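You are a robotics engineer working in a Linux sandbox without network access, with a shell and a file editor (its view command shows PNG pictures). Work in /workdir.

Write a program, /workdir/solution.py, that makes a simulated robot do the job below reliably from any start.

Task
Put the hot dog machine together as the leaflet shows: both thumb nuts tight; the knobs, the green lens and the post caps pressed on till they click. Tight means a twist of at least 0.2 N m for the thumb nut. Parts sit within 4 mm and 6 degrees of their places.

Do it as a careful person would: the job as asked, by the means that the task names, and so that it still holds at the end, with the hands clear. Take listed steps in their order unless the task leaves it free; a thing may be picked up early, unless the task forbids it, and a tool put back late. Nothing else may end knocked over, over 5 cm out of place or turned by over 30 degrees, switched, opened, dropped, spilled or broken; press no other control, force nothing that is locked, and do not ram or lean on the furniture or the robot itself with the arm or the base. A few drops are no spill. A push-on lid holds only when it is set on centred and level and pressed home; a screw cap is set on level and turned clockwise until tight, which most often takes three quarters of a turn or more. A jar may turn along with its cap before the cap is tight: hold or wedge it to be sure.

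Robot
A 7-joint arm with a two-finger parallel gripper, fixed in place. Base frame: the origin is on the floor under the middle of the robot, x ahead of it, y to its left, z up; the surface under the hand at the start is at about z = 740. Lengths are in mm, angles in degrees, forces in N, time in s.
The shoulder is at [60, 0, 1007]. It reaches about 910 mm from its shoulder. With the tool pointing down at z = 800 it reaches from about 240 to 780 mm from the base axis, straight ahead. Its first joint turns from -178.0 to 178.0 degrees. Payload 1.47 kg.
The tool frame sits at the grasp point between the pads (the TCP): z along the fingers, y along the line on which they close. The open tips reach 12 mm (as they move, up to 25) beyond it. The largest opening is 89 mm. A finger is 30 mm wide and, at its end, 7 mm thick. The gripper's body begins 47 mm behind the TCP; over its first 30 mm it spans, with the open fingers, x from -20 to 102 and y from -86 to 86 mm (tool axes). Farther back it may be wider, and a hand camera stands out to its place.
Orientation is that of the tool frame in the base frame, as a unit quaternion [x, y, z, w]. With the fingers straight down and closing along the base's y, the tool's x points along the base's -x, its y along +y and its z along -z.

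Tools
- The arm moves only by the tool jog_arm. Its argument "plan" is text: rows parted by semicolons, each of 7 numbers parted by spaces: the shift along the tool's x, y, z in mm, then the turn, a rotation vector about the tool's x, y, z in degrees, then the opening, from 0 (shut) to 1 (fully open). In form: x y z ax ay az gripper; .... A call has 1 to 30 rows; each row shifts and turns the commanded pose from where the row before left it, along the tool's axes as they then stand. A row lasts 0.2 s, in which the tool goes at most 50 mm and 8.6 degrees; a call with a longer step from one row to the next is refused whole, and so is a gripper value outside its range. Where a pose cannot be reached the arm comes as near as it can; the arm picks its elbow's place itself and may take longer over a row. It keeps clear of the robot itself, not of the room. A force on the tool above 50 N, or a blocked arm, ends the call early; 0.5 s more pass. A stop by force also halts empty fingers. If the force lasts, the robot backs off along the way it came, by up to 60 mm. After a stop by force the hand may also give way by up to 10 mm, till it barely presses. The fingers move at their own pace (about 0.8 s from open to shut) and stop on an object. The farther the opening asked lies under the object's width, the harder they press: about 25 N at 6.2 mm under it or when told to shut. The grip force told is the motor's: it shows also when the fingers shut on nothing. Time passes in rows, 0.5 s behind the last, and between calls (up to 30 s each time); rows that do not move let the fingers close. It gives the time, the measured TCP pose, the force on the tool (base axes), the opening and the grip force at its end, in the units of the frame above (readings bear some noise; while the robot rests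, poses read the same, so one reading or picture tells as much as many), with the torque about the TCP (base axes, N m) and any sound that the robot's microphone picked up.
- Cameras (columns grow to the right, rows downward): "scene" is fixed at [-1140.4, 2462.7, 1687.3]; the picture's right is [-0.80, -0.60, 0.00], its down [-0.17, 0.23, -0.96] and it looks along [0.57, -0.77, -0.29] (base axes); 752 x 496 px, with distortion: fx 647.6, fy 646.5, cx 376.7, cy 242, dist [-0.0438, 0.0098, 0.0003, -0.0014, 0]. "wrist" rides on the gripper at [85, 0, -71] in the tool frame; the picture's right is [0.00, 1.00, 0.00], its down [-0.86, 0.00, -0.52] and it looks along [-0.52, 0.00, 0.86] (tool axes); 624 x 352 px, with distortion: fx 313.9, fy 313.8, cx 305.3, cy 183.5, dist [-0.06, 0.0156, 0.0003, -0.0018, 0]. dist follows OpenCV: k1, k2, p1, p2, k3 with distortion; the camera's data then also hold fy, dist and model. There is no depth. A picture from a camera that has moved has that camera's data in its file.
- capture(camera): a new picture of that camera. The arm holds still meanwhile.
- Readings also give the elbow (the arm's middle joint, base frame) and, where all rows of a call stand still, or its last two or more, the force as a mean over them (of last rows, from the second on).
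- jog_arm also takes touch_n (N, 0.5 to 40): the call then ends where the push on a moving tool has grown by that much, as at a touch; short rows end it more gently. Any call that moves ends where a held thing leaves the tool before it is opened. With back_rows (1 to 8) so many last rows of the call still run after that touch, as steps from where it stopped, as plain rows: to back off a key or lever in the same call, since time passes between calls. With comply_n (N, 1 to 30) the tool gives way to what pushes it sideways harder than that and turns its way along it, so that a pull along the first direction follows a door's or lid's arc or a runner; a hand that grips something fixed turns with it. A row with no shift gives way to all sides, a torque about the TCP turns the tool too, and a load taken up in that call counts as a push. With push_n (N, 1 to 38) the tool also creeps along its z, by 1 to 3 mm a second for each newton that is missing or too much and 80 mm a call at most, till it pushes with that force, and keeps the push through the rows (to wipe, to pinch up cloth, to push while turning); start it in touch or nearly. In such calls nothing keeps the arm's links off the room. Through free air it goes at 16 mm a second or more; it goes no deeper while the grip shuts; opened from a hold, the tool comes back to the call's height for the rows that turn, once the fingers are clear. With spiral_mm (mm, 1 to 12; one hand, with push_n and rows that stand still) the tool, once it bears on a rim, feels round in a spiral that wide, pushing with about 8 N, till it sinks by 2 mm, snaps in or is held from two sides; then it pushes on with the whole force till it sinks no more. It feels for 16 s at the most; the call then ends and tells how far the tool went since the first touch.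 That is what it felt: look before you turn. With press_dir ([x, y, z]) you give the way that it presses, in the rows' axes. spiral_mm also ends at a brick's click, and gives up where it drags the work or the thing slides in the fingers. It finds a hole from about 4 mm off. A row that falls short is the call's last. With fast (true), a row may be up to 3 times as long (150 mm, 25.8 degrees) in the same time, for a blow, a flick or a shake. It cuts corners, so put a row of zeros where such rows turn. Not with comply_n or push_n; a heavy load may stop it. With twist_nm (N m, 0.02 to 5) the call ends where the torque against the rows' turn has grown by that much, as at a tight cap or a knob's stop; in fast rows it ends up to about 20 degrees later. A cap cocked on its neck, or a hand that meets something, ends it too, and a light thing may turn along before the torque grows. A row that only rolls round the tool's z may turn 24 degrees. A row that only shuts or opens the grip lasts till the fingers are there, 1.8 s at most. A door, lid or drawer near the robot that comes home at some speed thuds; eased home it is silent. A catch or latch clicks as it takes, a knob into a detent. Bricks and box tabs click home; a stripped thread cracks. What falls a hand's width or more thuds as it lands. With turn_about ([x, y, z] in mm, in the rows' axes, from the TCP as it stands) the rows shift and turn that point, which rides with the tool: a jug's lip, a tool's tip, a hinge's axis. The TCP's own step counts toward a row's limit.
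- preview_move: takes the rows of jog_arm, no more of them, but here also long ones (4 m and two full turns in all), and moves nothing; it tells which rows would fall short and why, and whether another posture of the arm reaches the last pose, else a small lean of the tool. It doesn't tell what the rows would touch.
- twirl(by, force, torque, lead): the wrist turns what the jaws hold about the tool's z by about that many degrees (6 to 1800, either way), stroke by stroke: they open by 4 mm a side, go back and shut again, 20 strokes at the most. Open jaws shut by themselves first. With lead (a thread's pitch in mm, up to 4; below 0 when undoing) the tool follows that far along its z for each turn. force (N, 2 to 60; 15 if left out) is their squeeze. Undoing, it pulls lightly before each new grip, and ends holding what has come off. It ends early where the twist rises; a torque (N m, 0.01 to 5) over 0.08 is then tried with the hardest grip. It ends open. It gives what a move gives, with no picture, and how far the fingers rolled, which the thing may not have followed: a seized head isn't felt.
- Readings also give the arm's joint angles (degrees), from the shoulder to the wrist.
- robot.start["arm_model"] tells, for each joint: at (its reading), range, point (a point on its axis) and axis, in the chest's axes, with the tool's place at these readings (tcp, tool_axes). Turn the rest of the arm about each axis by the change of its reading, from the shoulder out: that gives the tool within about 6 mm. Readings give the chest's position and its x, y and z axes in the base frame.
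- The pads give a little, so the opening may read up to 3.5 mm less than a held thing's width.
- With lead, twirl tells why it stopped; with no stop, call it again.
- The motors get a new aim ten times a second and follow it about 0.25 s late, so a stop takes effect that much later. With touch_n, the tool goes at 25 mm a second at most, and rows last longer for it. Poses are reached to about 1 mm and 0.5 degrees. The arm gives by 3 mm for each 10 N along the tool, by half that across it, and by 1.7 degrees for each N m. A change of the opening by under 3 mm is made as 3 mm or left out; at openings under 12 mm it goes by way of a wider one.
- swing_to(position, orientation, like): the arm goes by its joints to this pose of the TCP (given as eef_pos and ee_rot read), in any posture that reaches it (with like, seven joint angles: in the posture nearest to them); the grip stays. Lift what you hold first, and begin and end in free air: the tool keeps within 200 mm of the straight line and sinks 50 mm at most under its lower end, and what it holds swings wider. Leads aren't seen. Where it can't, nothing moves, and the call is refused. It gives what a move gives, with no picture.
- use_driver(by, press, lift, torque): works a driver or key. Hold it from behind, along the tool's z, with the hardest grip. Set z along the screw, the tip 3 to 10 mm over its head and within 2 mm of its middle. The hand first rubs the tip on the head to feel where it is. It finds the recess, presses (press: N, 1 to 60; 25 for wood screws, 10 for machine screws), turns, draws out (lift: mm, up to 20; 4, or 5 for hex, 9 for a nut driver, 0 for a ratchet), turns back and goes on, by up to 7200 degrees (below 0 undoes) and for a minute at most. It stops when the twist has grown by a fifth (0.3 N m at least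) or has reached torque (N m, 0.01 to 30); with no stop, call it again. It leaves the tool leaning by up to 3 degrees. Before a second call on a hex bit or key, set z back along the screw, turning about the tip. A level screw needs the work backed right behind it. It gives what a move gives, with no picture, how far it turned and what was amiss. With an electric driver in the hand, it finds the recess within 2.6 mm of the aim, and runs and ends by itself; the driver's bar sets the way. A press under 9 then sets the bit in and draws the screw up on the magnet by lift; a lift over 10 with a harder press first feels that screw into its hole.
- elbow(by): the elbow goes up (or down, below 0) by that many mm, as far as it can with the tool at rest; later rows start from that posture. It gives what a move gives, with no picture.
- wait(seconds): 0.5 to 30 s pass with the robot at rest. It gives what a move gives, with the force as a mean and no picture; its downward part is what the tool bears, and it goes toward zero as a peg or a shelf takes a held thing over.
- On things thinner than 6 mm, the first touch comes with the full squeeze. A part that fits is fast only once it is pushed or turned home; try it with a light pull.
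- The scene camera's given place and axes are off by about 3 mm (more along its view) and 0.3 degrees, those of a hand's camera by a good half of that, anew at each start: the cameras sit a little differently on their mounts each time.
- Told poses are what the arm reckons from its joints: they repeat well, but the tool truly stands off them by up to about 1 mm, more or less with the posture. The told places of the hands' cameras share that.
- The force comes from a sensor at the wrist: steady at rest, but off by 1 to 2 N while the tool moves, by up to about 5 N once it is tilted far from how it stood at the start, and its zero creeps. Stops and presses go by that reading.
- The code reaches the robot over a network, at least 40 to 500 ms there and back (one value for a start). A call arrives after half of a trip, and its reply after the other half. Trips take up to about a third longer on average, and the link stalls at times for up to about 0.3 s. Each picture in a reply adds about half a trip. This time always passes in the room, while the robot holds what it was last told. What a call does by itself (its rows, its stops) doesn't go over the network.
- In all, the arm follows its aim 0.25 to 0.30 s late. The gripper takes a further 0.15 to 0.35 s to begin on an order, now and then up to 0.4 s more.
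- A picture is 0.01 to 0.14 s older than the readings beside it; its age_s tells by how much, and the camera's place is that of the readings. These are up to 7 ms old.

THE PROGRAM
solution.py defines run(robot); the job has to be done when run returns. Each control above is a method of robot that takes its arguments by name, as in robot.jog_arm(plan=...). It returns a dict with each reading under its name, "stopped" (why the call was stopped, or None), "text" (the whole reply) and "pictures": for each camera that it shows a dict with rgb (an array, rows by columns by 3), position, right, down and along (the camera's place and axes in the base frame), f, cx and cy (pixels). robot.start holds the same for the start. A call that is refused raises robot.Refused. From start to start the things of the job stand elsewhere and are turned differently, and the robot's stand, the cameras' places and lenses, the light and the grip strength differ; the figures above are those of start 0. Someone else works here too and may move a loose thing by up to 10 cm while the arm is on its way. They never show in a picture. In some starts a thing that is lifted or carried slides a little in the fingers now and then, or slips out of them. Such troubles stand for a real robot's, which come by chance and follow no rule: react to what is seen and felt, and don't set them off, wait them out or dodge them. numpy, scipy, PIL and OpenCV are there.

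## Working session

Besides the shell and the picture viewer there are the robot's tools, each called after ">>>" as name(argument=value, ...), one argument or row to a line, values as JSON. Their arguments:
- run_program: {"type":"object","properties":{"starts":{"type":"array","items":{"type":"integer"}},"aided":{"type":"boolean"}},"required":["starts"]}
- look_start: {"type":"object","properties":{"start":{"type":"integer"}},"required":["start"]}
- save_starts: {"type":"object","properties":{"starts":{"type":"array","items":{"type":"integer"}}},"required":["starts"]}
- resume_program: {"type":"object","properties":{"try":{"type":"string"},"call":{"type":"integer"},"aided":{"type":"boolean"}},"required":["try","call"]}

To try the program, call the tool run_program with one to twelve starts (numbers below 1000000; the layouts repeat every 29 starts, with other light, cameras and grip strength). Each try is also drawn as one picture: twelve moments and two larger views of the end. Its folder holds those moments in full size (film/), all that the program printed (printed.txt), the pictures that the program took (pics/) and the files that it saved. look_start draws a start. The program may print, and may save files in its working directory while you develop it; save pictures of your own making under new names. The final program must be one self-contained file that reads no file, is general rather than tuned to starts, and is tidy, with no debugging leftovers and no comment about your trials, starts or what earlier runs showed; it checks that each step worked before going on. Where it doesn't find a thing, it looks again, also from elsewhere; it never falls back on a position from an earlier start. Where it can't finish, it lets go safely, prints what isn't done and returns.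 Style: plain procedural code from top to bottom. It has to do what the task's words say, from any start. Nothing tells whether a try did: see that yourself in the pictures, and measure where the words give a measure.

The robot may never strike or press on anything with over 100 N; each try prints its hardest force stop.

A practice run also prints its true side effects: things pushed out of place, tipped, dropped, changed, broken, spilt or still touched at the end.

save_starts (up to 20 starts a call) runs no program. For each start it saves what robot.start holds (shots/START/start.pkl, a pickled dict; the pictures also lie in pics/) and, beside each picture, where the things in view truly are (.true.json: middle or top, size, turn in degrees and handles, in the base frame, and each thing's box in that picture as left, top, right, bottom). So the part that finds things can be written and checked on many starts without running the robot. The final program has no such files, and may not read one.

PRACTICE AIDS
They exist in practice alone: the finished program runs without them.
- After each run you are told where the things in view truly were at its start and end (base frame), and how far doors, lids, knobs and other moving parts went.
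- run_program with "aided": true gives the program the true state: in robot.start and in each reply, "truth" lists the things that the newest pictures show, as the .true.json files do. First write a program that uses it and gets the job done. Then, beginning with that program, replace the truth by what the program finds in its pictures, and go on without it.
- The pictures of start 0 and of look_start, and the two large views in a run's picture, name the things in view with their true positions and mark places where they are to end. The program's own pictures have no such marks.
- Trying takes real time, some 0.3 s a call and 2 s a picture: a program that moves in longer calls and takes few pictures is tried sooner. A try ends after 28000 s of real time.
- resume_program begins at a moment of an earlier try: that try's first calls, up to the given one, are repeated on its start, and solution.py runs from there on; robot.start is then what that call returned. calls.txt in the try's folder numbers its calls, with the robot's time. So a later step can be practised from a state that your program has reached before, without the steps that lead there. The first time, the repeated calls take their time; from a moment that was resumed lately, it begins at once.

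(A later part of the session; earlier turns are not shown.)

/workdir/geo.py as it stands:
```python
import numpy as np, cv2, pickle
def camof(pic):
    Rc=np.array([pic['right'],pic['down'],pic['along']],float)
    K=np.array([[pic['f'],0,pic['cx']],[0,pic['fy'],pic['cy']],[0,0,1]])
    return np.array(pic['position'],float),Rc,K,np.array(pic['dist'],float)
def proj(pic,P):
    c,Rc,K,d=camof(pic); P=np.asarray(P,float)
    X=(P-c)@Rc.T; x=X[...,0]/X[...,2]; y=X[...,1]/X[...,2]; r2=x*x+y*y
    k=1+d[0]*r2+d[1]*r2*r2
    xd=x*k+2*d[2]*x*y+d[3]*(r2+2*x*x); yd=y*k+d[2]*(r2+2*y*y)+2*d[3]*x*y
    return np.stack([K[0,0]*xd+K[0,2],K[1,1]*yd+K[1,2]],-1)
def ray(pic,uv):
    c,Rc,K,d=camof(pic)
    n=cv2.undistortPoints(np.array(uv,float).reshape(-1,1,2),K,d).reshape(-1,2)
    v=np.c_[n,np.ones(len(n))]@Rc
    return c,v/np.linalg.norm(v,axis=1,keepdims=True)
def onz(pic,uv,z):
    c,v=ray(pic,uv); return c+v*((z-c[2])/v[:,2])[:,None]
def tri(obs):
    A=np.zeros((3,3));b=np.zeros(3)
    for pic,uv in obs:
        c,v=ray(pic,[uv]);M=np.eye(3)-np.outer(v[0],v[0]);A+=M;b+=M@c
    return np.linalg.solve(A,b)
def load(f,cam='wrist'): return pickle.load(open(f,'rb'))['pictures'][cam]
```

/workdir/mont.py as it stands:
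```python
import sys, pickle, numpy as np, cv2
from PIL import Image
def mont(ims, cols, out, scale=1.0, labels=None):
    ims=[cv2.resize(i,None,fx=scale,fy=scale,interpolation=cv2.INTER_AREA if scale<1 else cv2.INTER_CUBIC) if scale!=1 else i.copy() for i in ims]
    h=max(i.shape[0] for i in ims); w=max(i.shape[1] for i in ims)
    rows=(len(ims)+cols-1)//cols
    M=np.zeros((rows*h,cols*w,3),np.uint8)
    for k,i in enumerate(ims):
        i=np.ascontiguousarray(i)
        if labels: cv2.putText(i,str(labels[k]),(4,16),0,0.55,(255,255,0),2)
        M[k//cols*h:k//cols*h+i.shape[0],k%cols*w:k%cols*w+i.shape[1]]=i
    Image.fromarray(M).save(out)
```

View /workdir/tmp/a.png

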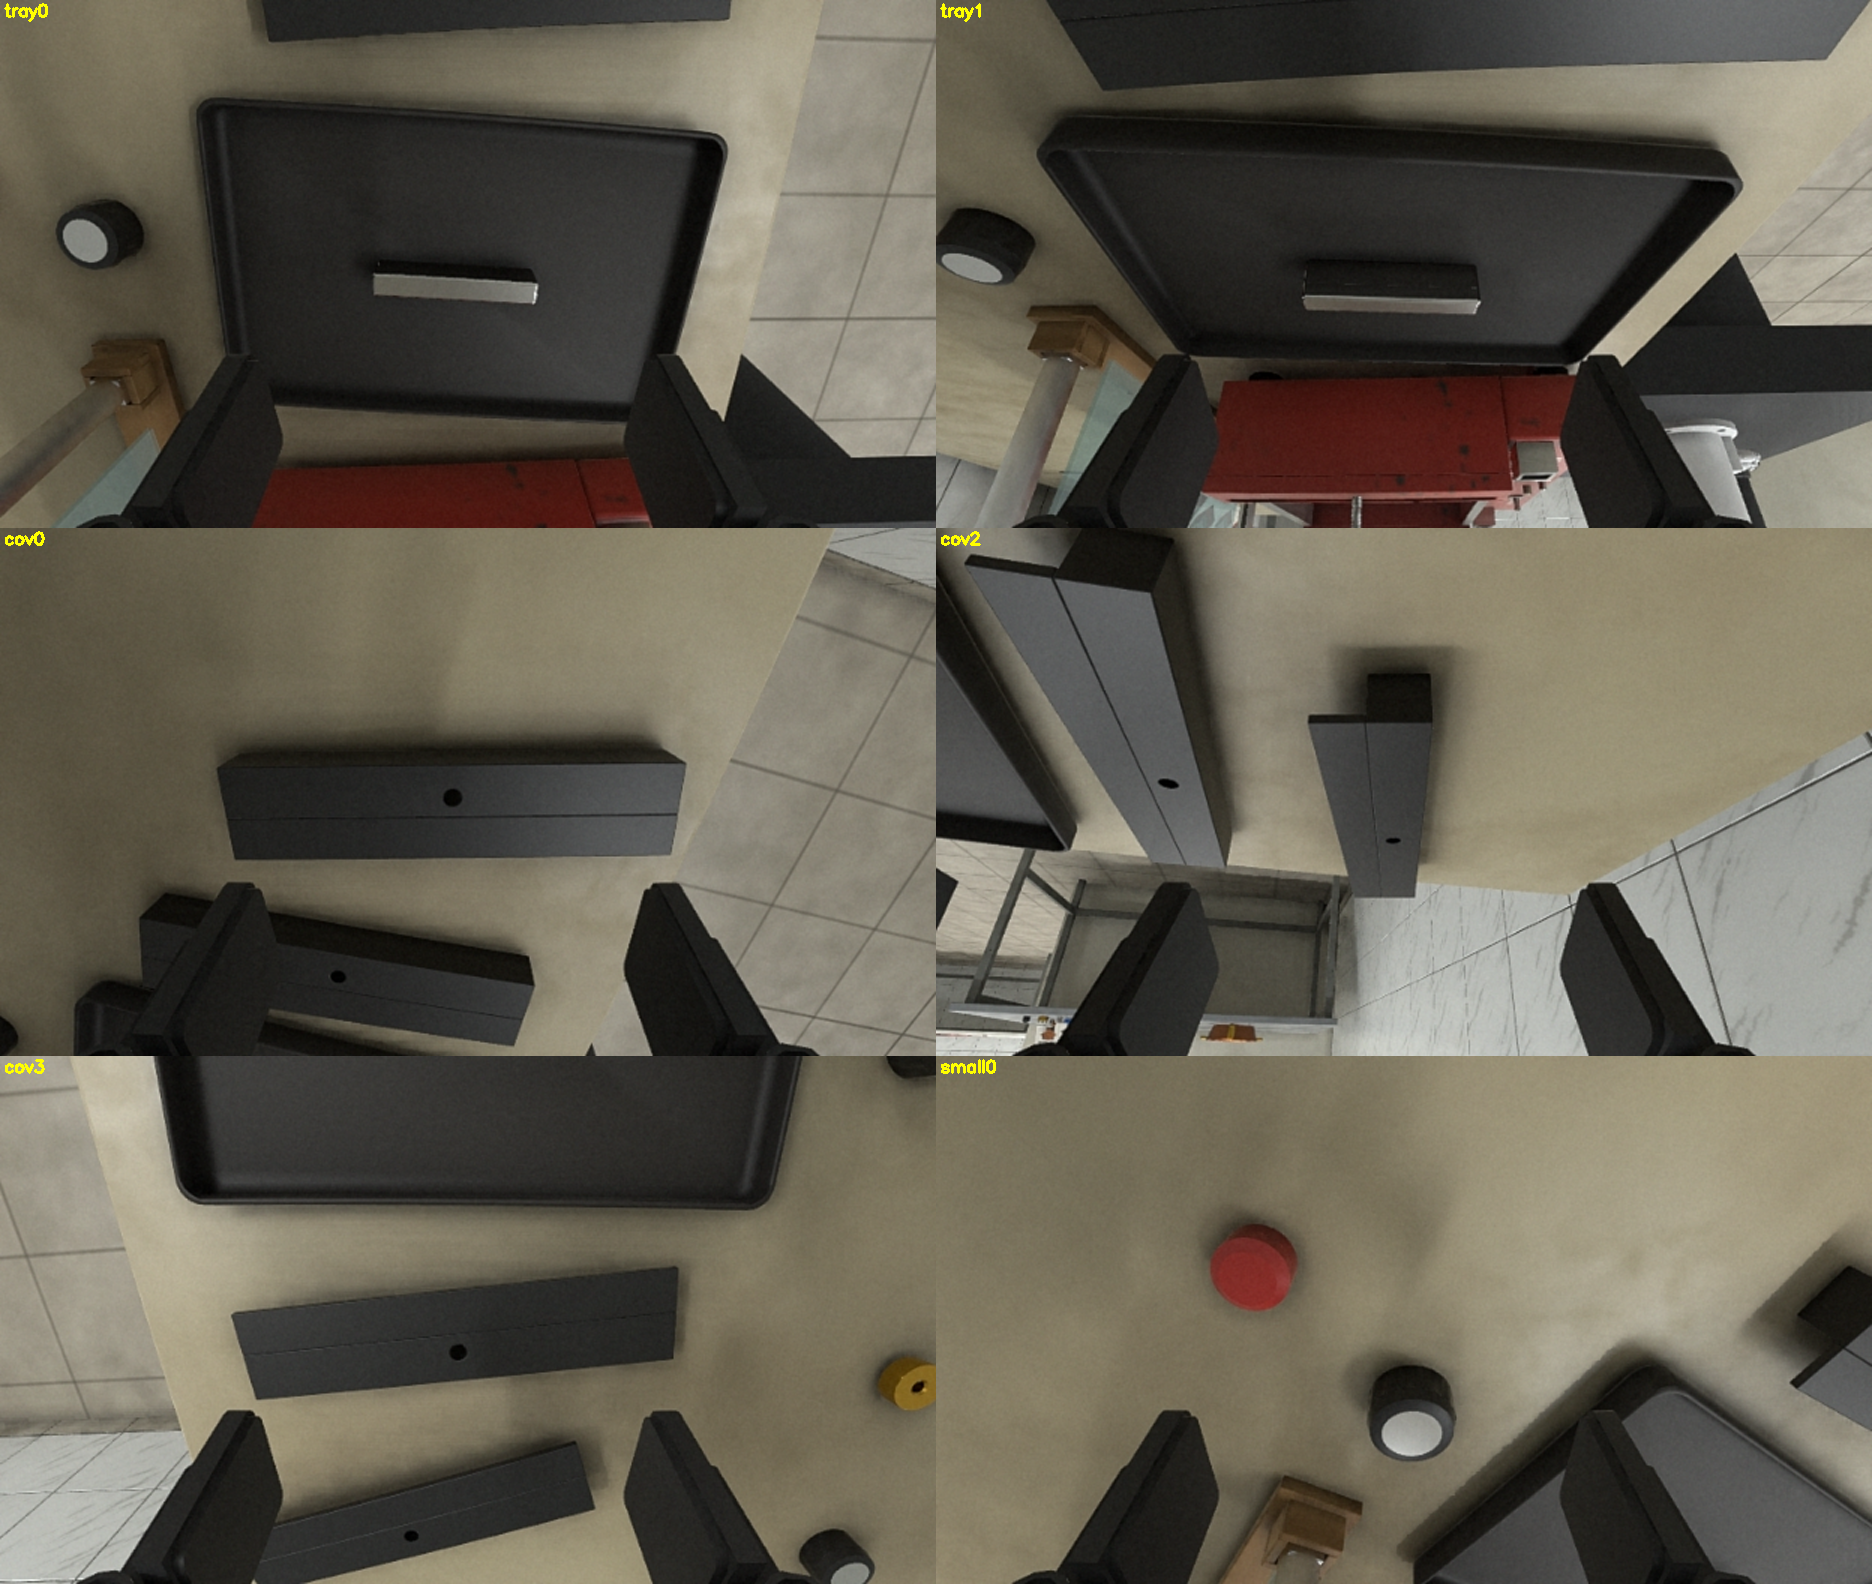

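View /workdir/tmp/b.png

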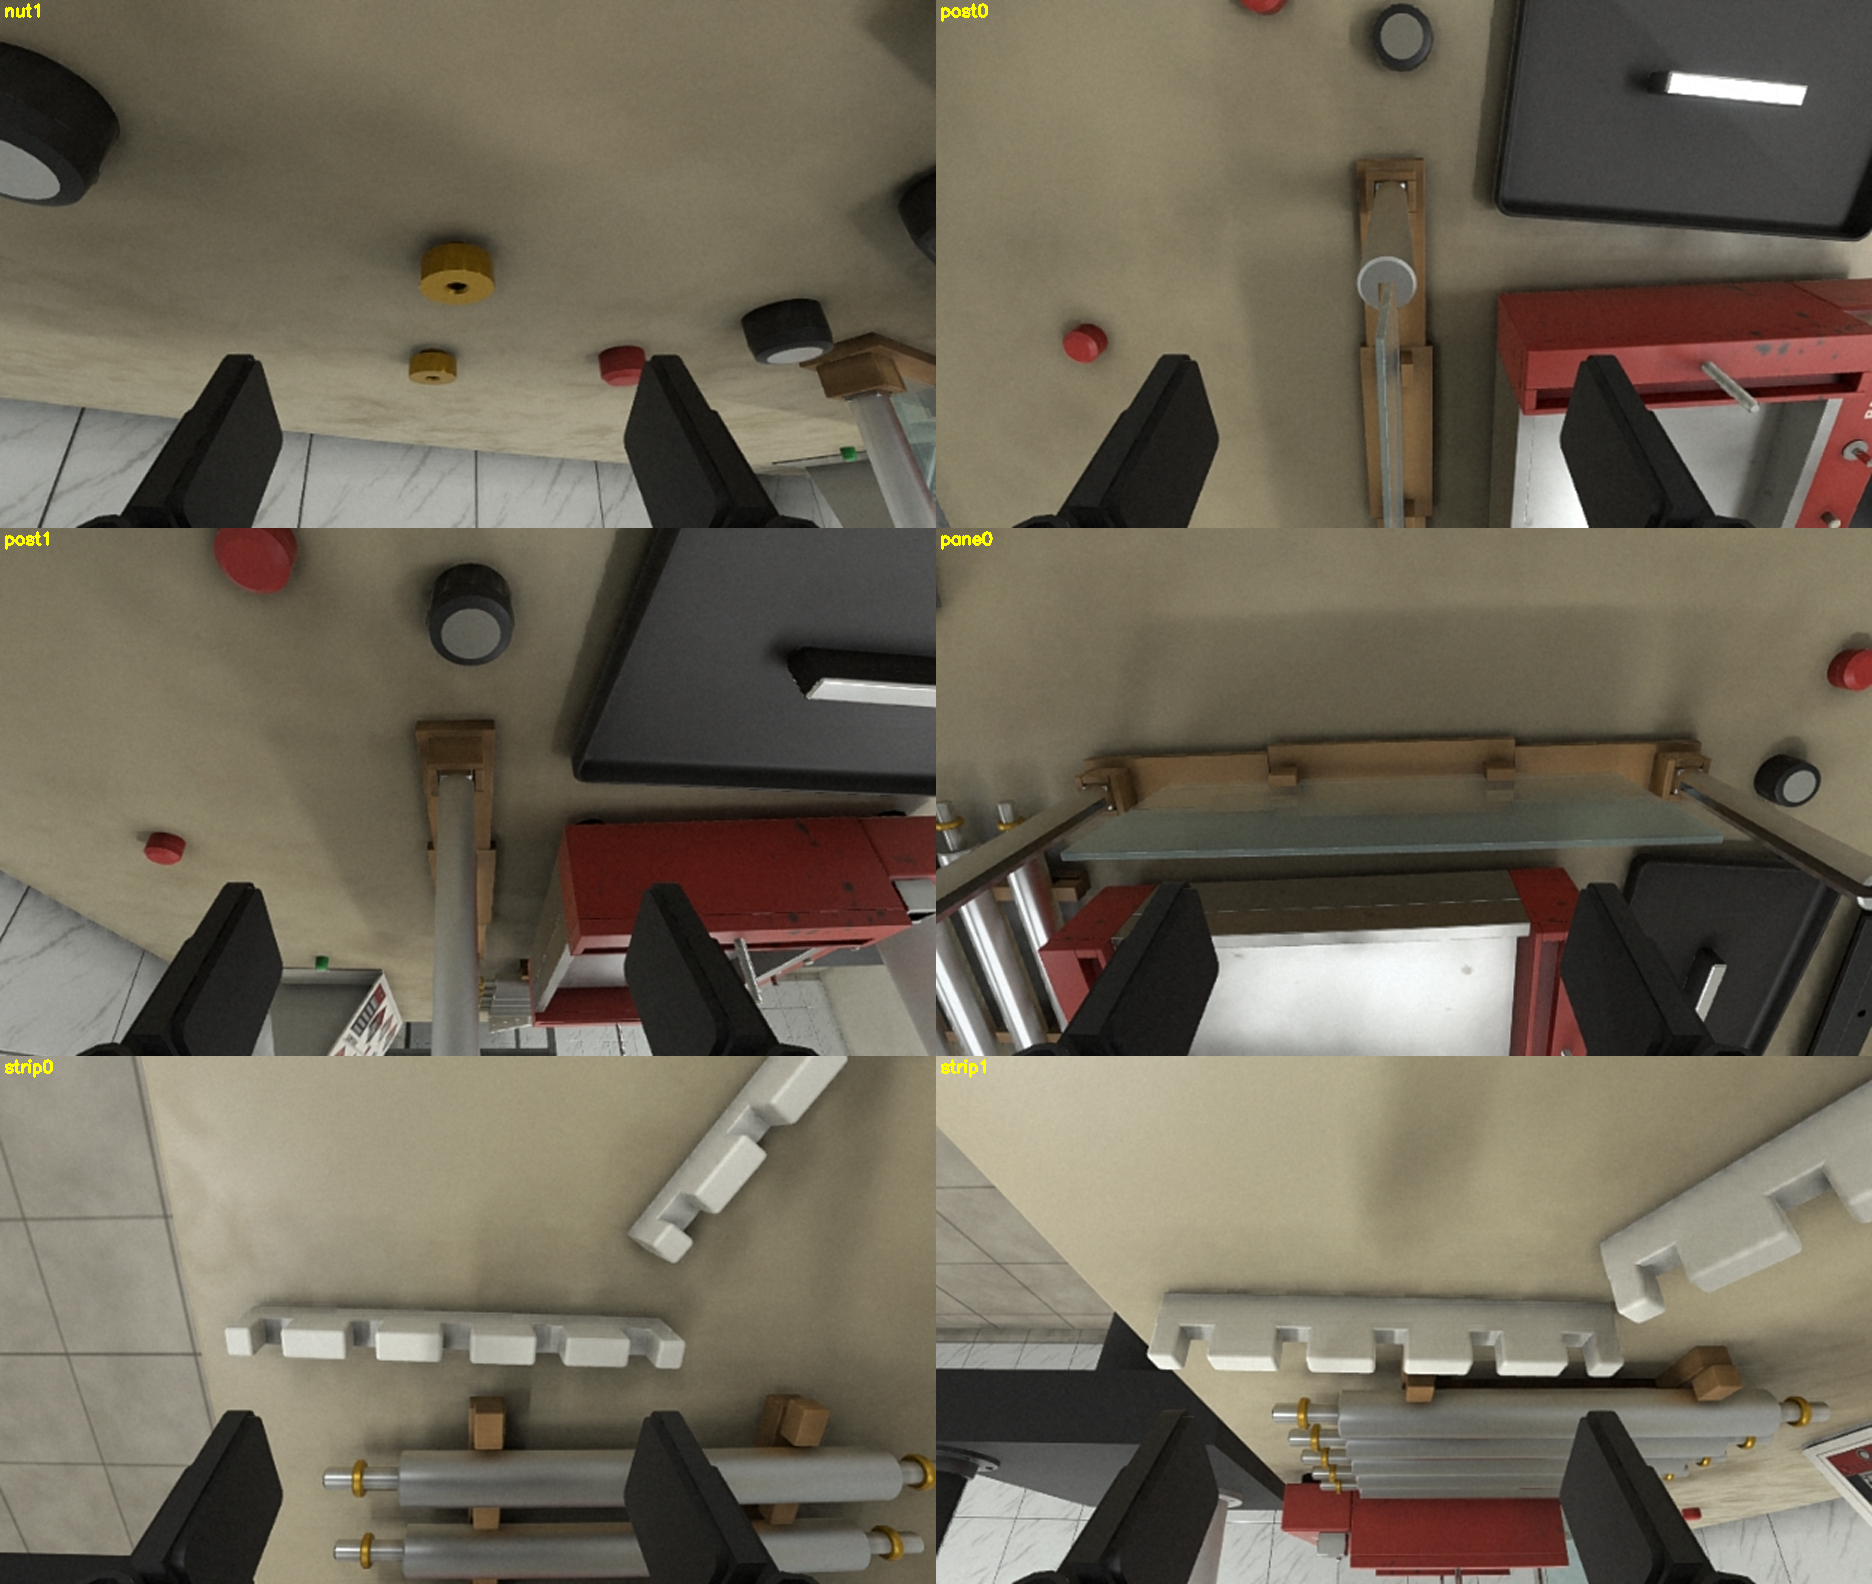

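```bash
cd /workdir; cat >> geo.py <<'E'
def frame(x,y,yaw,z=0):
    a=np.radians(yaw);T=np.eye(4);T[:2,:2]=[[np.cos(a),-np.sin(a)],[np.sin(a),np.cos(a)]];T[:3,3]=x,y,z;return T
def ortho(pic,T,xr,yr,z,res=0.5,grid=0):
    xs=np.arange(xr[0],xr[1],res);ys=np.arange(yr[1],yr[0],-res)
    X,Y=np.meshgrid(xs,ys);P=np.stack([X,Y,np.full_like(X,z)],-1)@T[:3,:3].T+T[:3,3]
    uv=proj(pic,P).astype(np.float32)
    c,Rc,K,d=camof(pic); Q=(P-c)@Rc.T
    bad=(Q[...,2]<10)|(np.hypot(Q[...,0],Q[...,1])>1.6*Q[...,2]); uv[bad]=-10
    im=cv2.remap(pic['rgb'],uv[...,0],uv[...,1],cv2.INTER_CUBIC)
    if grid:
        for g in np.arange(np.ceil(xr[0]/grid)*grid,xr[1],grid):
            i=int(round((g-xr[0])/res)); im[::6,i]=(0,255,255); cv2.putText(im,'%d'%g,(i+1,im.shape[0]-3),0,0.35,(255,255,0),1)
        for g in np.arange(np.ceil(yr[0]/grid)*grid,yr[1],grid):
            i=int(round((yr[1]-g)/res))
            if i<im.shape[0]: im[i,::6]=(0,255,255); cv2.putText(im,'%d'%g,(1,i-2),0,0.35,(255,255,0),1)
    return im
E
python3 -c "
from geo import *
from mont import *
L=lambda n: load(f'runs/006_start18/{n}.pkl')
T=frame(336,-35,-87)
N=['mach11','mach12','mach13','mach7']
mont([L(n)['rgb'] for n in ['mach11','mach12','mach13','mach7','mach8','mach10']],2,'tmp/a.png',1.5,['mach11','mach12','mach13','mach7','mach8','mach10'])
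"
```

```text
(no output)
```

View /workdir/tmp/a.png

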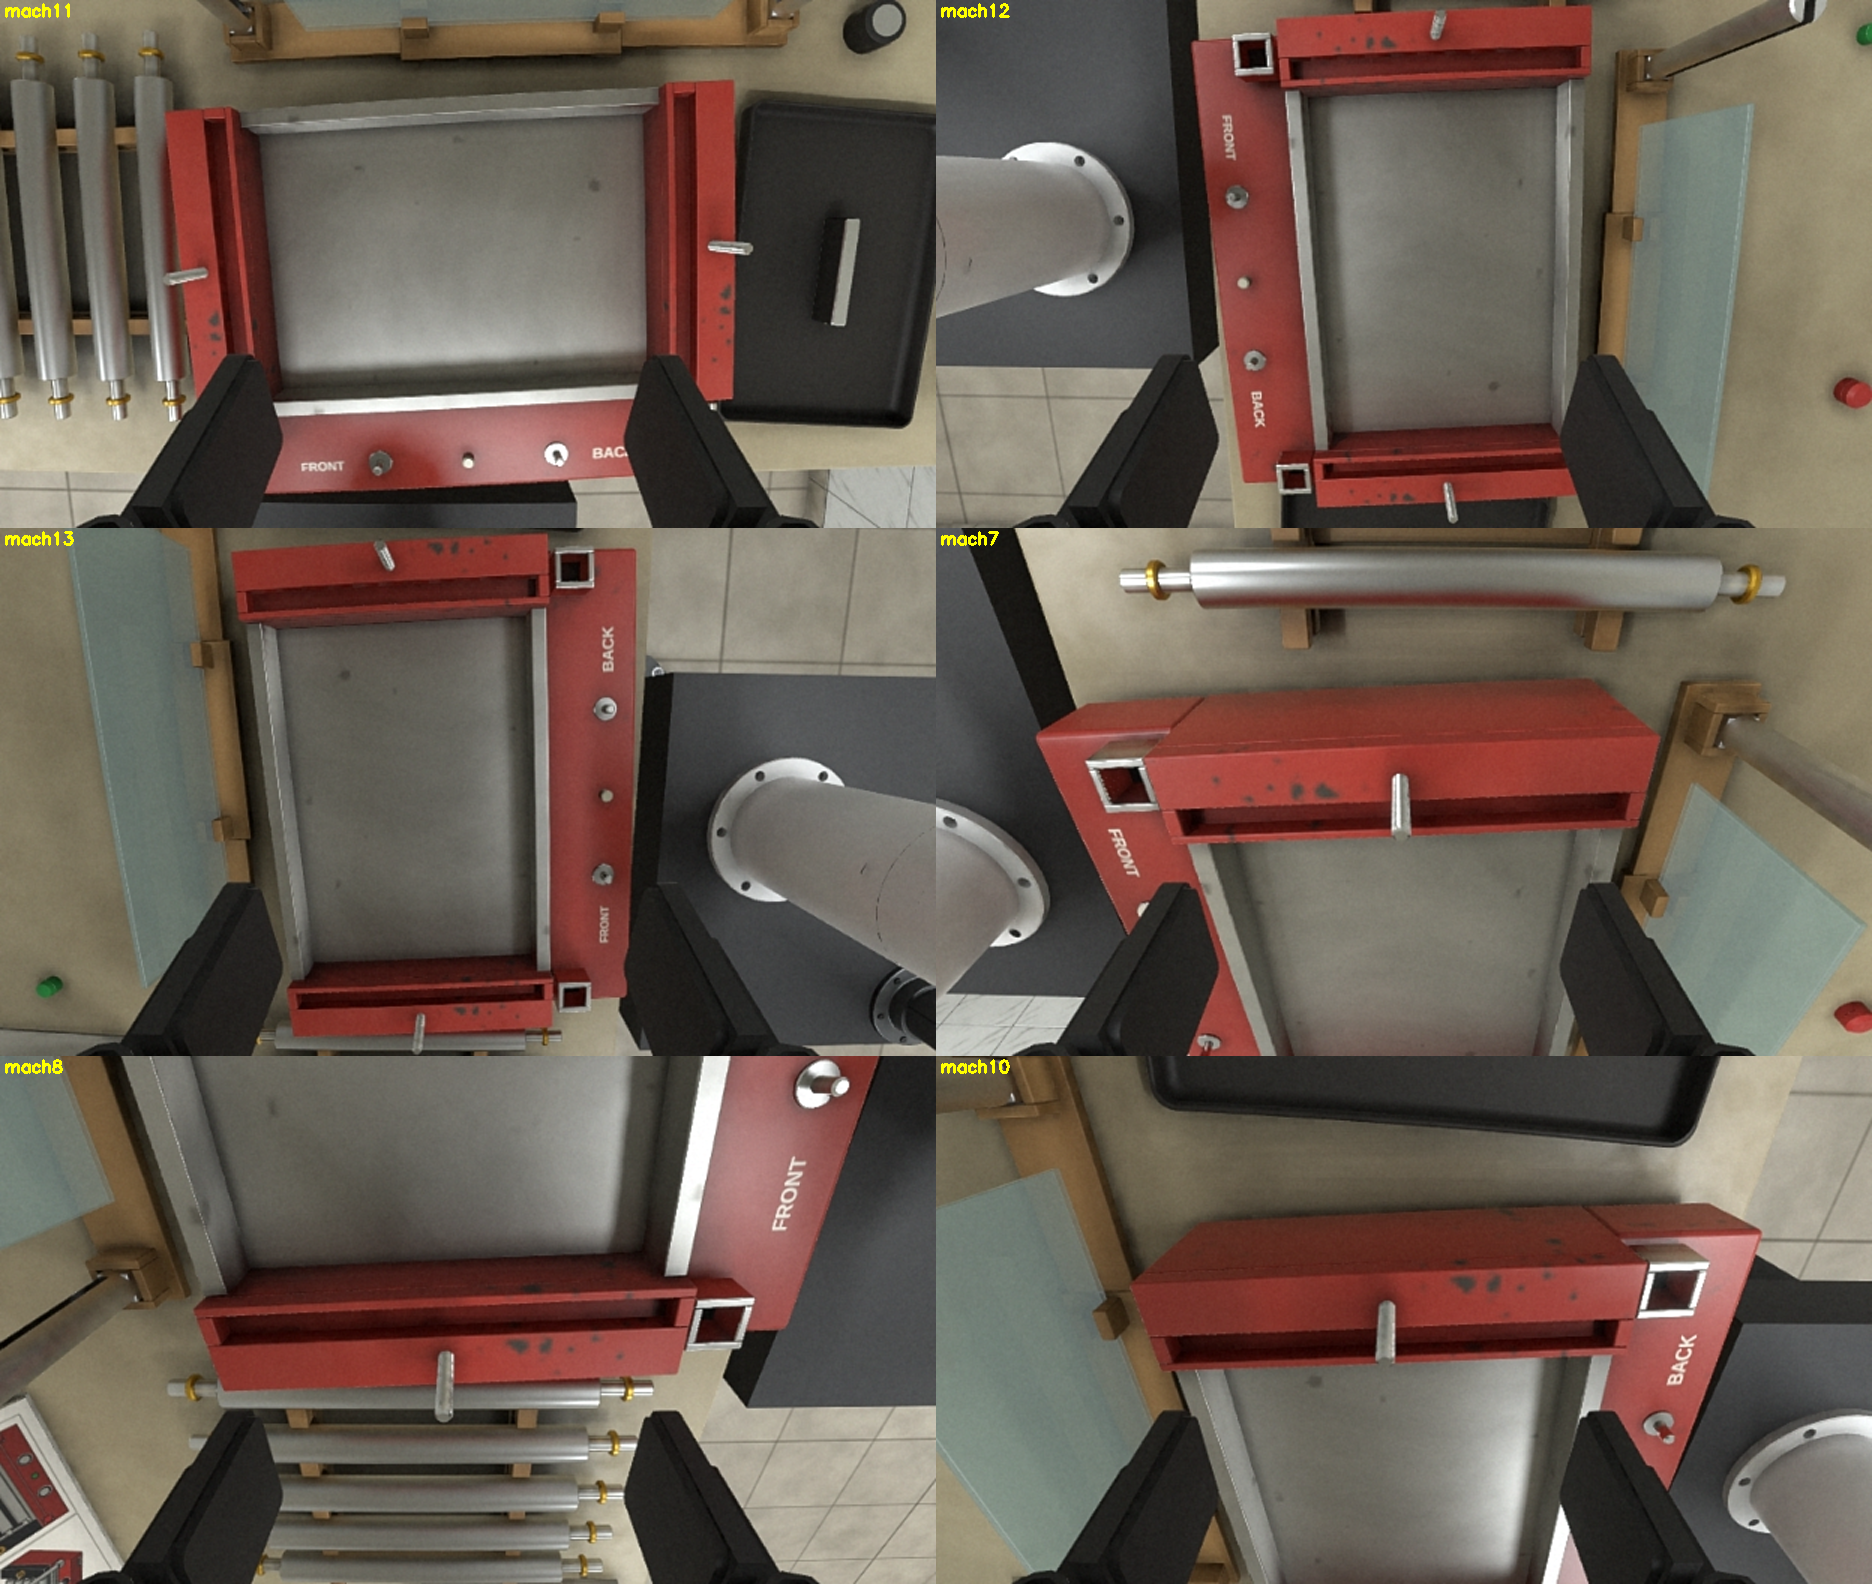

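```bash
cd /workdir; cat > t1.py <<'E'
from geo import *
L=lambda n: load(f'runs/006_start18/{n}.pkl')
N=['mach11','mach12','mach13','mach7','mach8','mach10']; P=[L(n) for n in N]
def ob(x,y):
    k=int(y//528)*2+int(x//936); return P[k],((x%936+.5)/1.5-.5,(y%528+.5)/1.5-.5)
T=np.linalg.inv(frame(336,-35,-87))
pts=dict(LOB=[(167,111),(1592,6),(1658,727),(224,1390)],LIB=[(239,108),(1590,74),(288,985),(1637,826)],
LOF=[(1277,19),(1142,758),(679,1373)],LIF=[(1283,86),(1174,843),(696,1288)],panel=[(1192,41),(1037,738),(789,1329),(626,997)],
stud=[(169,279),(1440,13),(1401,833),(445,1417),(417,1049)],spin=[(376,470),(1233,197),(840,1085),(607,877)],lamp=[(468,462),(1243,283),(607,796)],
sock=[(1252,54),(1121,785),(721,1323),(574,996)],sockR=[(1294,479),(574,567),(1673,1289)],ROB=[(733,80),(232,552),(1132,1281)],RIB=[(660,84),(240,622),(1163,1369)],
studR=[(749,248),(1453,518),(379,543),(1385,1360)],spot=[(594,185),(1494,386),(344,675),(1314,1381)],railF=[(1286,91),(1196,845),(692,1277)],railFi=[(1301,91),(1210,843),(665,1276)],
slotLB=[(204,118),(1578,47),(1629,794),(218,1343)],slotLF=[(1295,59),(1180,810),(672,1325)])
for n,o in pts.items():
    O=[ob(*p) for p in o]; X=tri(O); print(n,(T@np.r_[X,1])[:3].round(1),[np.round(np.linalg.norm(proj(p,X)-uv),1) for p,uv in O])
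E
python3 t1.py
```

```text
LOB [-165.4  129.1  821.4] [np.float64(0.2), np.float64(0.7), np.float64(3.1), np.float64(2.7)]
LIB [-123.3  128.   822. ] [np.float64(1.6), np.float64(2.0), np.float64(0.8), np.float64(0.8)]
LOF [-165.3  -61.4  825.3] [np.float64(0.5), np.float64(1.8), np.float64(1.2)]
LIF [-126.7  -61.   825. ] [np.float64(0.3), np.float64(1.6), np.float64(1.9)]
panel [-164.6 -124.4  796.4] [np.float64(0.6), np.float64(0.4), np.float64(0.7), np.float64(0.7)]
stud [-151.1   33.2  860.1] [np.float64(0.3), np.float64(1.6), np.float64(2.6), np.float64(2.4), np.float64(1.9)]
spin [ -61.4 -104.9  806.4] [np.float64(2.1), np.float64(0.5), np.float64(1.5), np.float64(2.1)]
lamp [  -1.8 -105.5  802.1] [np.float64(0.8), np.float64(1.2), np.float64(1.1)]
sock [-149.   -80.1  814.4] [np.float64(1.0), np.float64(3.1), np.float64(0.7), np.float64(2.0)]
sockR [146.6 -81.2 814.4] [np.float64(1.3), np.float64(1.0), np.float64(1.2)]
ROB [164.9 126.8 823.1] [np.float64(0.7), np.float64(0.4), np.float64(0.5)]
RIB [123.7 127.7 821. ] [np.float64(2.3), np.float64(1.3), np.float64(1.8)]
studR [150.5  31.9 860.3] [np.float64(0.8), np.float64(1.9), np.float64(1.8), np.float64(2.8)]
spot [ 91.1  72.9 790. ] [np.float64(1.1), np.float64(1.3), np.float64(0.7), np.float64(1.6)]
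railF [-123.2  -58.   822.1] [np.float64(2.5), np.float64(5.1), np.float64(1.7)]
railFi [-123.2  -49.9  820.8] [np.float64(1.4), np.float64(1.3), np.float64(1.1)]
slotLB [-140.3  120.8  825.9] [np.float64(2.1), np.float64(2.5), np.float64(2.1), np.float64(3.7)]
slotLF [-142.   -53.5  825.3] [np.float64(1.3), np.float64(2.1), np.float64(0.0)]
```

```bash
cd /workdir; cat > off.py <<'E'
"""offline geometry measurement: parametric edge fit with camera bundle adjustment"""
import numpy as np, cv2, pickle
from scipy.spatial.transform import Rotation as Rot
from scipy.ndimage import map_coordinates
from geo import *
from mont import mont
def corrected(pic,cal):
    Rc=np.array([pic['right'],pic['down'],pic['along']],float)
    U,_,V=np.linalg.svd(Rc);Rc=U@V
    p=dict(pic); p['position']=np.array(pic['position'])+cal[:3]@Rc
    R2=Rot.from_rotvec(np.radians(cal[3:6])).as_matrix()@Rc
    p['right'],p['down'],p['along']=R2
    if len(cal)>6: p['f']=pic['f']+cal[6];p['fy']=pic['fy']+cal[6];p['cx']=pic['cx']+cal[7];p['cy']=pic['cy']+cal[8]
    return p
FM=np.zeros((352,624),np.uint8)
cv2.fillPoly(FM,[np.array([(145,228),(180,228),(200,290),(185,352),(40,352),(120,275)]),np.array([(425,228),(462,228),(490,275),(575,352),(425,352),(408,290)])],1)
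def B(x0,x1,y0,y1,z0,z1): return ('b',np.array([min(x0,x1),min(y0,y1),min(z0,z1)],float),np.array([max(x0,x1),max(y0,y1),max(z0,z1)],float))
def C(x,y,r,z0,z1): return ('z',np.array([x-r,y-r,z0],float),np.array([x+r,y+r,z1],float))
def CX(x0,x1,r,y=0,z=0): return ('x',np.array([min(x0,x1),y-r,z-r],float),np.array([max(x0,x1),y+r,z+r],float))
def H(x,y,r,z): return ('o',np.array([x-r,y-r,z-1e-3],float),np.array([x+r,y+r,z],float))
def inside(pr,P):
    m=np.zeros(len(P),bool)
    for k,lo,hi in pr:
        if k=='o': continue
        u=(P-lo)/(hi-lo)*2-1; ok=(np.abs(u)<1).all(1)
        if k=='z': ok&=u[:,0]**2+u[:,1]**2<1
        if k=='x': ok&=u[:,2]**2+u[:,1]**2<1
        m|=ok
    return m
def hidden(pr,P,c):
    d=c-P; d/=np.linalg.norm(d,axis=1,keepdims=True); m=np.zeros(len(P),bool)
    for t in np.r_[0.6,1.2,np.arange(2,130,1.5)]: m|=inside([(k,lo+.1,hi-.1) for k,lo,hi in pr if k!='o'],P+d*t)
    return m
def samples(pr,c,step=3.):
    I=[];U=[];Tn=[];E=[];eid=0
    for i,(k,lo,hi) in enumerate(pr):
        sz=hi-lo
        if k=='b':
            for a in range(3):
                b,d=(a+1)%3,(a+2)%3
                n=int(sz[a]/step)
                if n<2: continue
                for sb in (0,1):
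                    for sd in (0,1):
                        u=np.zeros((n,3));u[:,a]=(np.arange(n)+.5)/n;u[:,b]=sb;u[:,d]=sd
                        P=lo+u*sz;nb=np.eye(3)[b]*(2*sb-1);nd=np.eye(3)[d]*(2*sd-1)
                        ok=~(inside(pr,P+.3*(nb-nd))|inside(pr,P+.3*(nd-nb))|inside(pr,P+.3*(nb+nd)))
                        ok&=((c-P)@nb>0)|((c-P)@nd>0)
                        I+=[i]*ok.sum();U+=list(u[ok]);Tn+=[np.eye(3)[a]]*ok.sum();E+=[eid]*ok.sum();eid+=1
        else:
            a=0 if k=='x' else 2; b,d=(a+1)%3,(a+2)%3; r=sz[b]/2; cc=(lo+hi)/2
            n=max(12,int(6.28*r/2)); th=np.arange(n)*2*np.pi/n
            for s in ((1,) if k=='o' else (0,1)):
                u=np.zeros((n,3));u[:,a]=s;u[:,b]=.5+.5*np.cos(th);u[:,d]=.5+.5*np.sin(th)
                nr=np.zeros((n,3));nr[:,b]=np.cos(th);nr[:,d]=np.sin(th);na=np.eye(3)[a]*(2*s-1);P=lo+u*sz
                ok=(((c-P)*nr).sum(1)>0)|((c-P)@na>0)
                if k!='o': ok&=~inside(pr,P+.3*(na-nr))
                I+=[i]*ok.sum();U+=list(u[ok]);Tn+=list(np.cross(np.eye(3)[a],nr)[ok]);E+=list(eid+np.arange(ok.sum()));eid+=n
            if k=='o': continue
            D=np.hypot(c[b]-cc[b],c[d]-cc[d]); n=int(sz[a]/step)
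            if D>r*1.1 and n>=2:
                for s in (-1,1):
                    t=np.arctan2(c[d]-cc[d],c[b]-cc[b])+s*np.arccos(r/D)
                    u=np.zeros((n,3));u[:,a]=(np.arange(n)+.5)/n;u[:,b]=.5+.5*np.cos(t);u[:,d]=.5+.5*np.sin(t)
                    I+=[i]*n;U+=list(u);Tn+=[np.eye(3)[a]]*n;E+=[eid]*n;eid+=1
    I,U,Tn,E=map(np.array,(I,U,Tn,E)); P=pts(pr,I,U); ok=~hidden(pr,P,c)
    return I[ok],U[ok],Tn[ok],E[ok]
def pts(pr,I,U):
    lo=np.array([p[1] for p in pr])[I];hi=np.array([p[2] for p in pr])[I];return lo+U*(hi-lo)
def toT(v):
    T=frame(v['x'],v['y'],v['yaw'],v.get('z',740)); T[:3,:3]=T[:3,:3]@Rot.from_euler('xy',[v.get('rx',0),v.get('ry',0)],degrees=True).as_matrix(); return T
def W(T,P): return P@T[:3,:3].T+T[:3,3]
def match(pic,P,Tn,E,w):
    uv=proj(pic,P);t=proj(pic,P+Tn*.5)-uv;t/=np.linalg.norm(t,axis=1,keepdims=True)+1e-9;n=np.c_[-t[:,1],t[:,0]]
    h,wd=pic['rgb'].shape[:2]
    ok=(uv[:,0]>3)&(uv[:,0]<wd-4)&(uv[:,1]>3)&(uv[:,1]<h-4)&((P-pic['position'])@pic['along']>20)
    X=(P-pic['position']); ok&=X@pic['along']/np.linalg.norm(X,axis=1)>0.55
    if h==352: ok[ok]&=FM[uv[ok,1].astype(int),uv[ok,0].astype(int)]==0
    s=np.arange(-w-1,w+1.01,.25); G=uv[:,None]+s[None,:,None]*n[:,None]
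    im=cv2.GaussianBlur(pic['rgb'].astype(np.float32),(0,0),.6)
    pr=cv2.remap(im,G[...,0].astype(np.float32),G[...,1].astype(np.float32),cv2.INTER_CUBIC)
    g=(pr[:,4:]-pr[:,:-4]); s=s[2:-2]
    idx=np.arange(len(P)); A=(E[:,None]==E[None])&(np.abs(idx[:,None]-idx[None])<=2)&ok[None]
    g=np.linalg.norm((A.astype(np.float32)@g.reshape(len(P),-1)).reshape(g.shape),axis=2)/np.maximum(A.sum(1),1)[:,None]
    pk=np.zeros_like(g);pk[:,1:-1]=np.where((g[:,1:-1]>=g[:,:-2])&(g[:,1:-1]>g[:,2:]),g[:,1:-1],0)
    j=np.clip((np.sqrt(pk)*np.exp(-(s/w)**2)).argmax(1),1,len(s)-2)
    a,b,c=g[idx,j-1],g[idx,j],g[idx,j+1]
    off=s[j]+.25*np.clip(.5*(a-c)/(a-2*b+c-1e-9),-.5,.5)
    wt=np.clip(pk[idx,j]/25,0,1)*ok
    return uv+n*off[:,None],n,wt
def fit(pics,build,v,free,cal,freecal=False,ws=(5,4,3,2,2,1.5),out=None,scale=1.5,cols=2,prior=None,crop=None):
    v=dict(v);cal=np.array(cal,float); v0=dict(v)
    for w in ws:
        pr=build(v);T=toT(v);obs=[]
        for p in pics:
            pc=corrected(p,cal);c=(pc['position']-T[:3,3])@T[:3,:3]
            I,U,Tn,E=samples(pr,c); q,n,wt=match(pc,W(T,pts(pr,I,U)),Tn@T[:3,:3].T,E,w); k=wt>0
            obs.append((p,I[k],U[k],q[k],n[k],wt[k]))
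        def res(x):
            vv=dict(v);vv.update(zip(free,x));cc=x[len(free):] if freecal else cal
            pr=build(vv);T=toT(vv)
            return np.concatenate([((proj(corrected(p,cc),W(T,pts(pr,I,U)))-q)*n).sum(1) for p,I,U,q,n,wt in obs])
        x=np.r_[[v[k] for k in free],cal if freecal else []];wt=np.concatenate([o[5] for o in obs])
        for it in range(3):
            r=res(x);J=np.array([(res(x+1e-3*e)-r)/1e-3 for e in np.eye(len(x))]).T
            ww=wt/(1+(r/(w/4))**2); x=x-np.linalg.solve(J.T@(J*ww[:,None])+1e-1*np.eye(len(x)),J.T@(ww*r))
        v.update(zip(free,x)); cal=x[len(free):] if freecal else cal
    r=res(x);print('rms',np.sqrt((ww*r*r).sum()/ww.sum()).round(3),'med',np.median(np.abs(r)).round(3),{k:round(float(v[k]),2) for k in free},'cal',cal.round(2))
    if out:
        ims=[];pr=build(v);T=toT(v)
        for p,I,U,q,n,wt in obs:
            im=cv2.resize(p['rgb'],None,fx=scale,fy=scale,interpolation=cv2.INTER_CUBIC);uv=proj(corrected(p,cal),W(T,pts(pr,I,U)))
            for a,b,nn in zip(uv,q,n):
                cv2.circle(im,tuple(np.round(((a+.5)*scale-.5)*16).astype(int)),10,(0,255,0) if abs((a-b)@nn)<.6 else (255,0,255),-1,cv2.LINE_AA,4)
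            if crop and len(uv):
                lo=np.maximum((uv.min(0)-15)*scale,0).astype(int);hi=((uv.max(0)+15)*scale).astype(int);im=im[lo[1]:hi[1],lo[0]:hi[0]]
            ims.append(im)
        mont(ims,cols,out)
    return v,cal
L18=lambda n: load(f'runs/006_start18/{n}.pkl')
E
cat > t2.py <<'E'
from off import *
import glob
def build(v):
    g=v; pr=[]
    y0=g['yw']
    for s in (-1,1):
        pr+=[B(s*g['xo'],s*g['xs1'],y0-g['hl'],y0+g['hl'],6,g['zt']),B(s*g['xs0'],s*g['xi'],y0-g['hl'],y0+g['hl'],6,g['zt'])]
        for t in (-1,1): pr+=[B(s*g['xs1'],s*g['xs0'],y0+t*g['sl'],y0+t*g['hl'],6,g['zt'])]
        pr+=[C(s*g['xst'],g['yst'],g['rst'],g['zt'],g['zst']),C(s*g['xk'],g['yk'],g['rw'],g['zp'],g['zw']),C(s*g['xk'],g['yk'],g['rk'],g['zw'],g['zk'])]
        x,y,a,b=s*g['xp'],g['yp'],g['po'],g['pi']
        pr+=[B(x-a,x-b,y-a,y+a,g['zp'],g['zs']),B(x+a,x+b,y-a,y+a,g['zp'],g['zs']),B(x-b,x+b,y-a,y-b,g['zp'],g['zs']),B(x-b,x+b,y+a,y+b,g['zp'],g['zs'])]
    for t in (-1,1): pr+=[B(-g['xi'],g['xi'],y0+t*g['ri'],y0+t*g['ro'],6,g['zr'])]
    pr+=[B(-g['xo'],g['xo'],g['yf'],y0-g['hl'],g['zb'],g['zp']),B(-g['xi'],g['xi'],y0-g['hl'],y0+g['ro'],6,g['zf']),C(0,g['yk'],g['rl'],g['zp'],g['zl'])]
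    return pr
v=dict(x=336,y=-35,yaw=-87,yw=32.5,xo=165,xs1=142,xs0=128,xi=123,hl=95,sl=89,zt=84,xst=151,yst=32.5,rst=3.5,zst=121,xk=60,yk=-105,rw=8,zp=56,zw=58,rk=3,zk=68,xp=148,yp=-80,po=14,pi=10,zs=75,ri=83,ro=92,zr=80,yf=-126,zb=6,zf=50,rl=4,zl=63)
pics=[L18(f'mach{k}') for k in (11,12,13,7,8,10,0,1,3,5,9)]
v,cal=fit(pics,build,v,['x','y','yaw','zt'],np.zeros(6),True,ws=(6,5,4,3))
v,cal=fit(pics,build,v,[k for k in v if k not in ('yw','zf')],cal,True,ws=(4,3,3,2,2,1.5))
pickle.dump((v,cal),open('tmp/mach.pkl','wb'))
fit([pics[i] for i in (0,1,3,6,8,9)],build,v,['x'],cal,False,ws=(1.5,),out='tmp/a.png')
E
time python3 t2.py
```

```text
rms 0.72 med 0.78 {'x': 335.71, 'y': -34.45, 'yaw': -87.23, 'zt': 85.67} cal [ 1.45 -0.24 -1.09  0.06  0.04  0.21]
rms 0.248 med 0.206 {'x': 335.89, 'y': -34.47, 'yaw': -87.28, 'xo': 164.7, 'xs1': 141.84, 'xs0': 128.78, 'xi': 125.14, 'hl': 94.78, 'sl': 88.78, 'zt': 85.39, 'xst': 150.65, 'yst': 32.58, 'rst': 3.05, 'zst': 120.55, 'xk': 59.96, 'yk': -105.51, 'rw': 7.79, 'zp': 54.2, 'zw': 57.06, 'rk': 2.9, 'zk': 68.48, 'xp': 147.86, 'yp': -80.45, 'po': 12.06, 'pi': 8.53, 'zs': 75.43, 'ri': 85.29, 'ro': 94.87, 'zr': 75.05, 'yf': -127.03, 'zb': 1.9, 'rl': 3.94, 'zl': 62.55} cal [ 1.51 -0.16 -0.67  0.05  0.05  0.16]
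rms 0.242 med 0.201 {'x': 335.89} cal [ 1.51 -0.16 -0.67  0.05  0.05  0.16]
real	0m31.731s
user	0m44.512s
sys	0m0.291s
```

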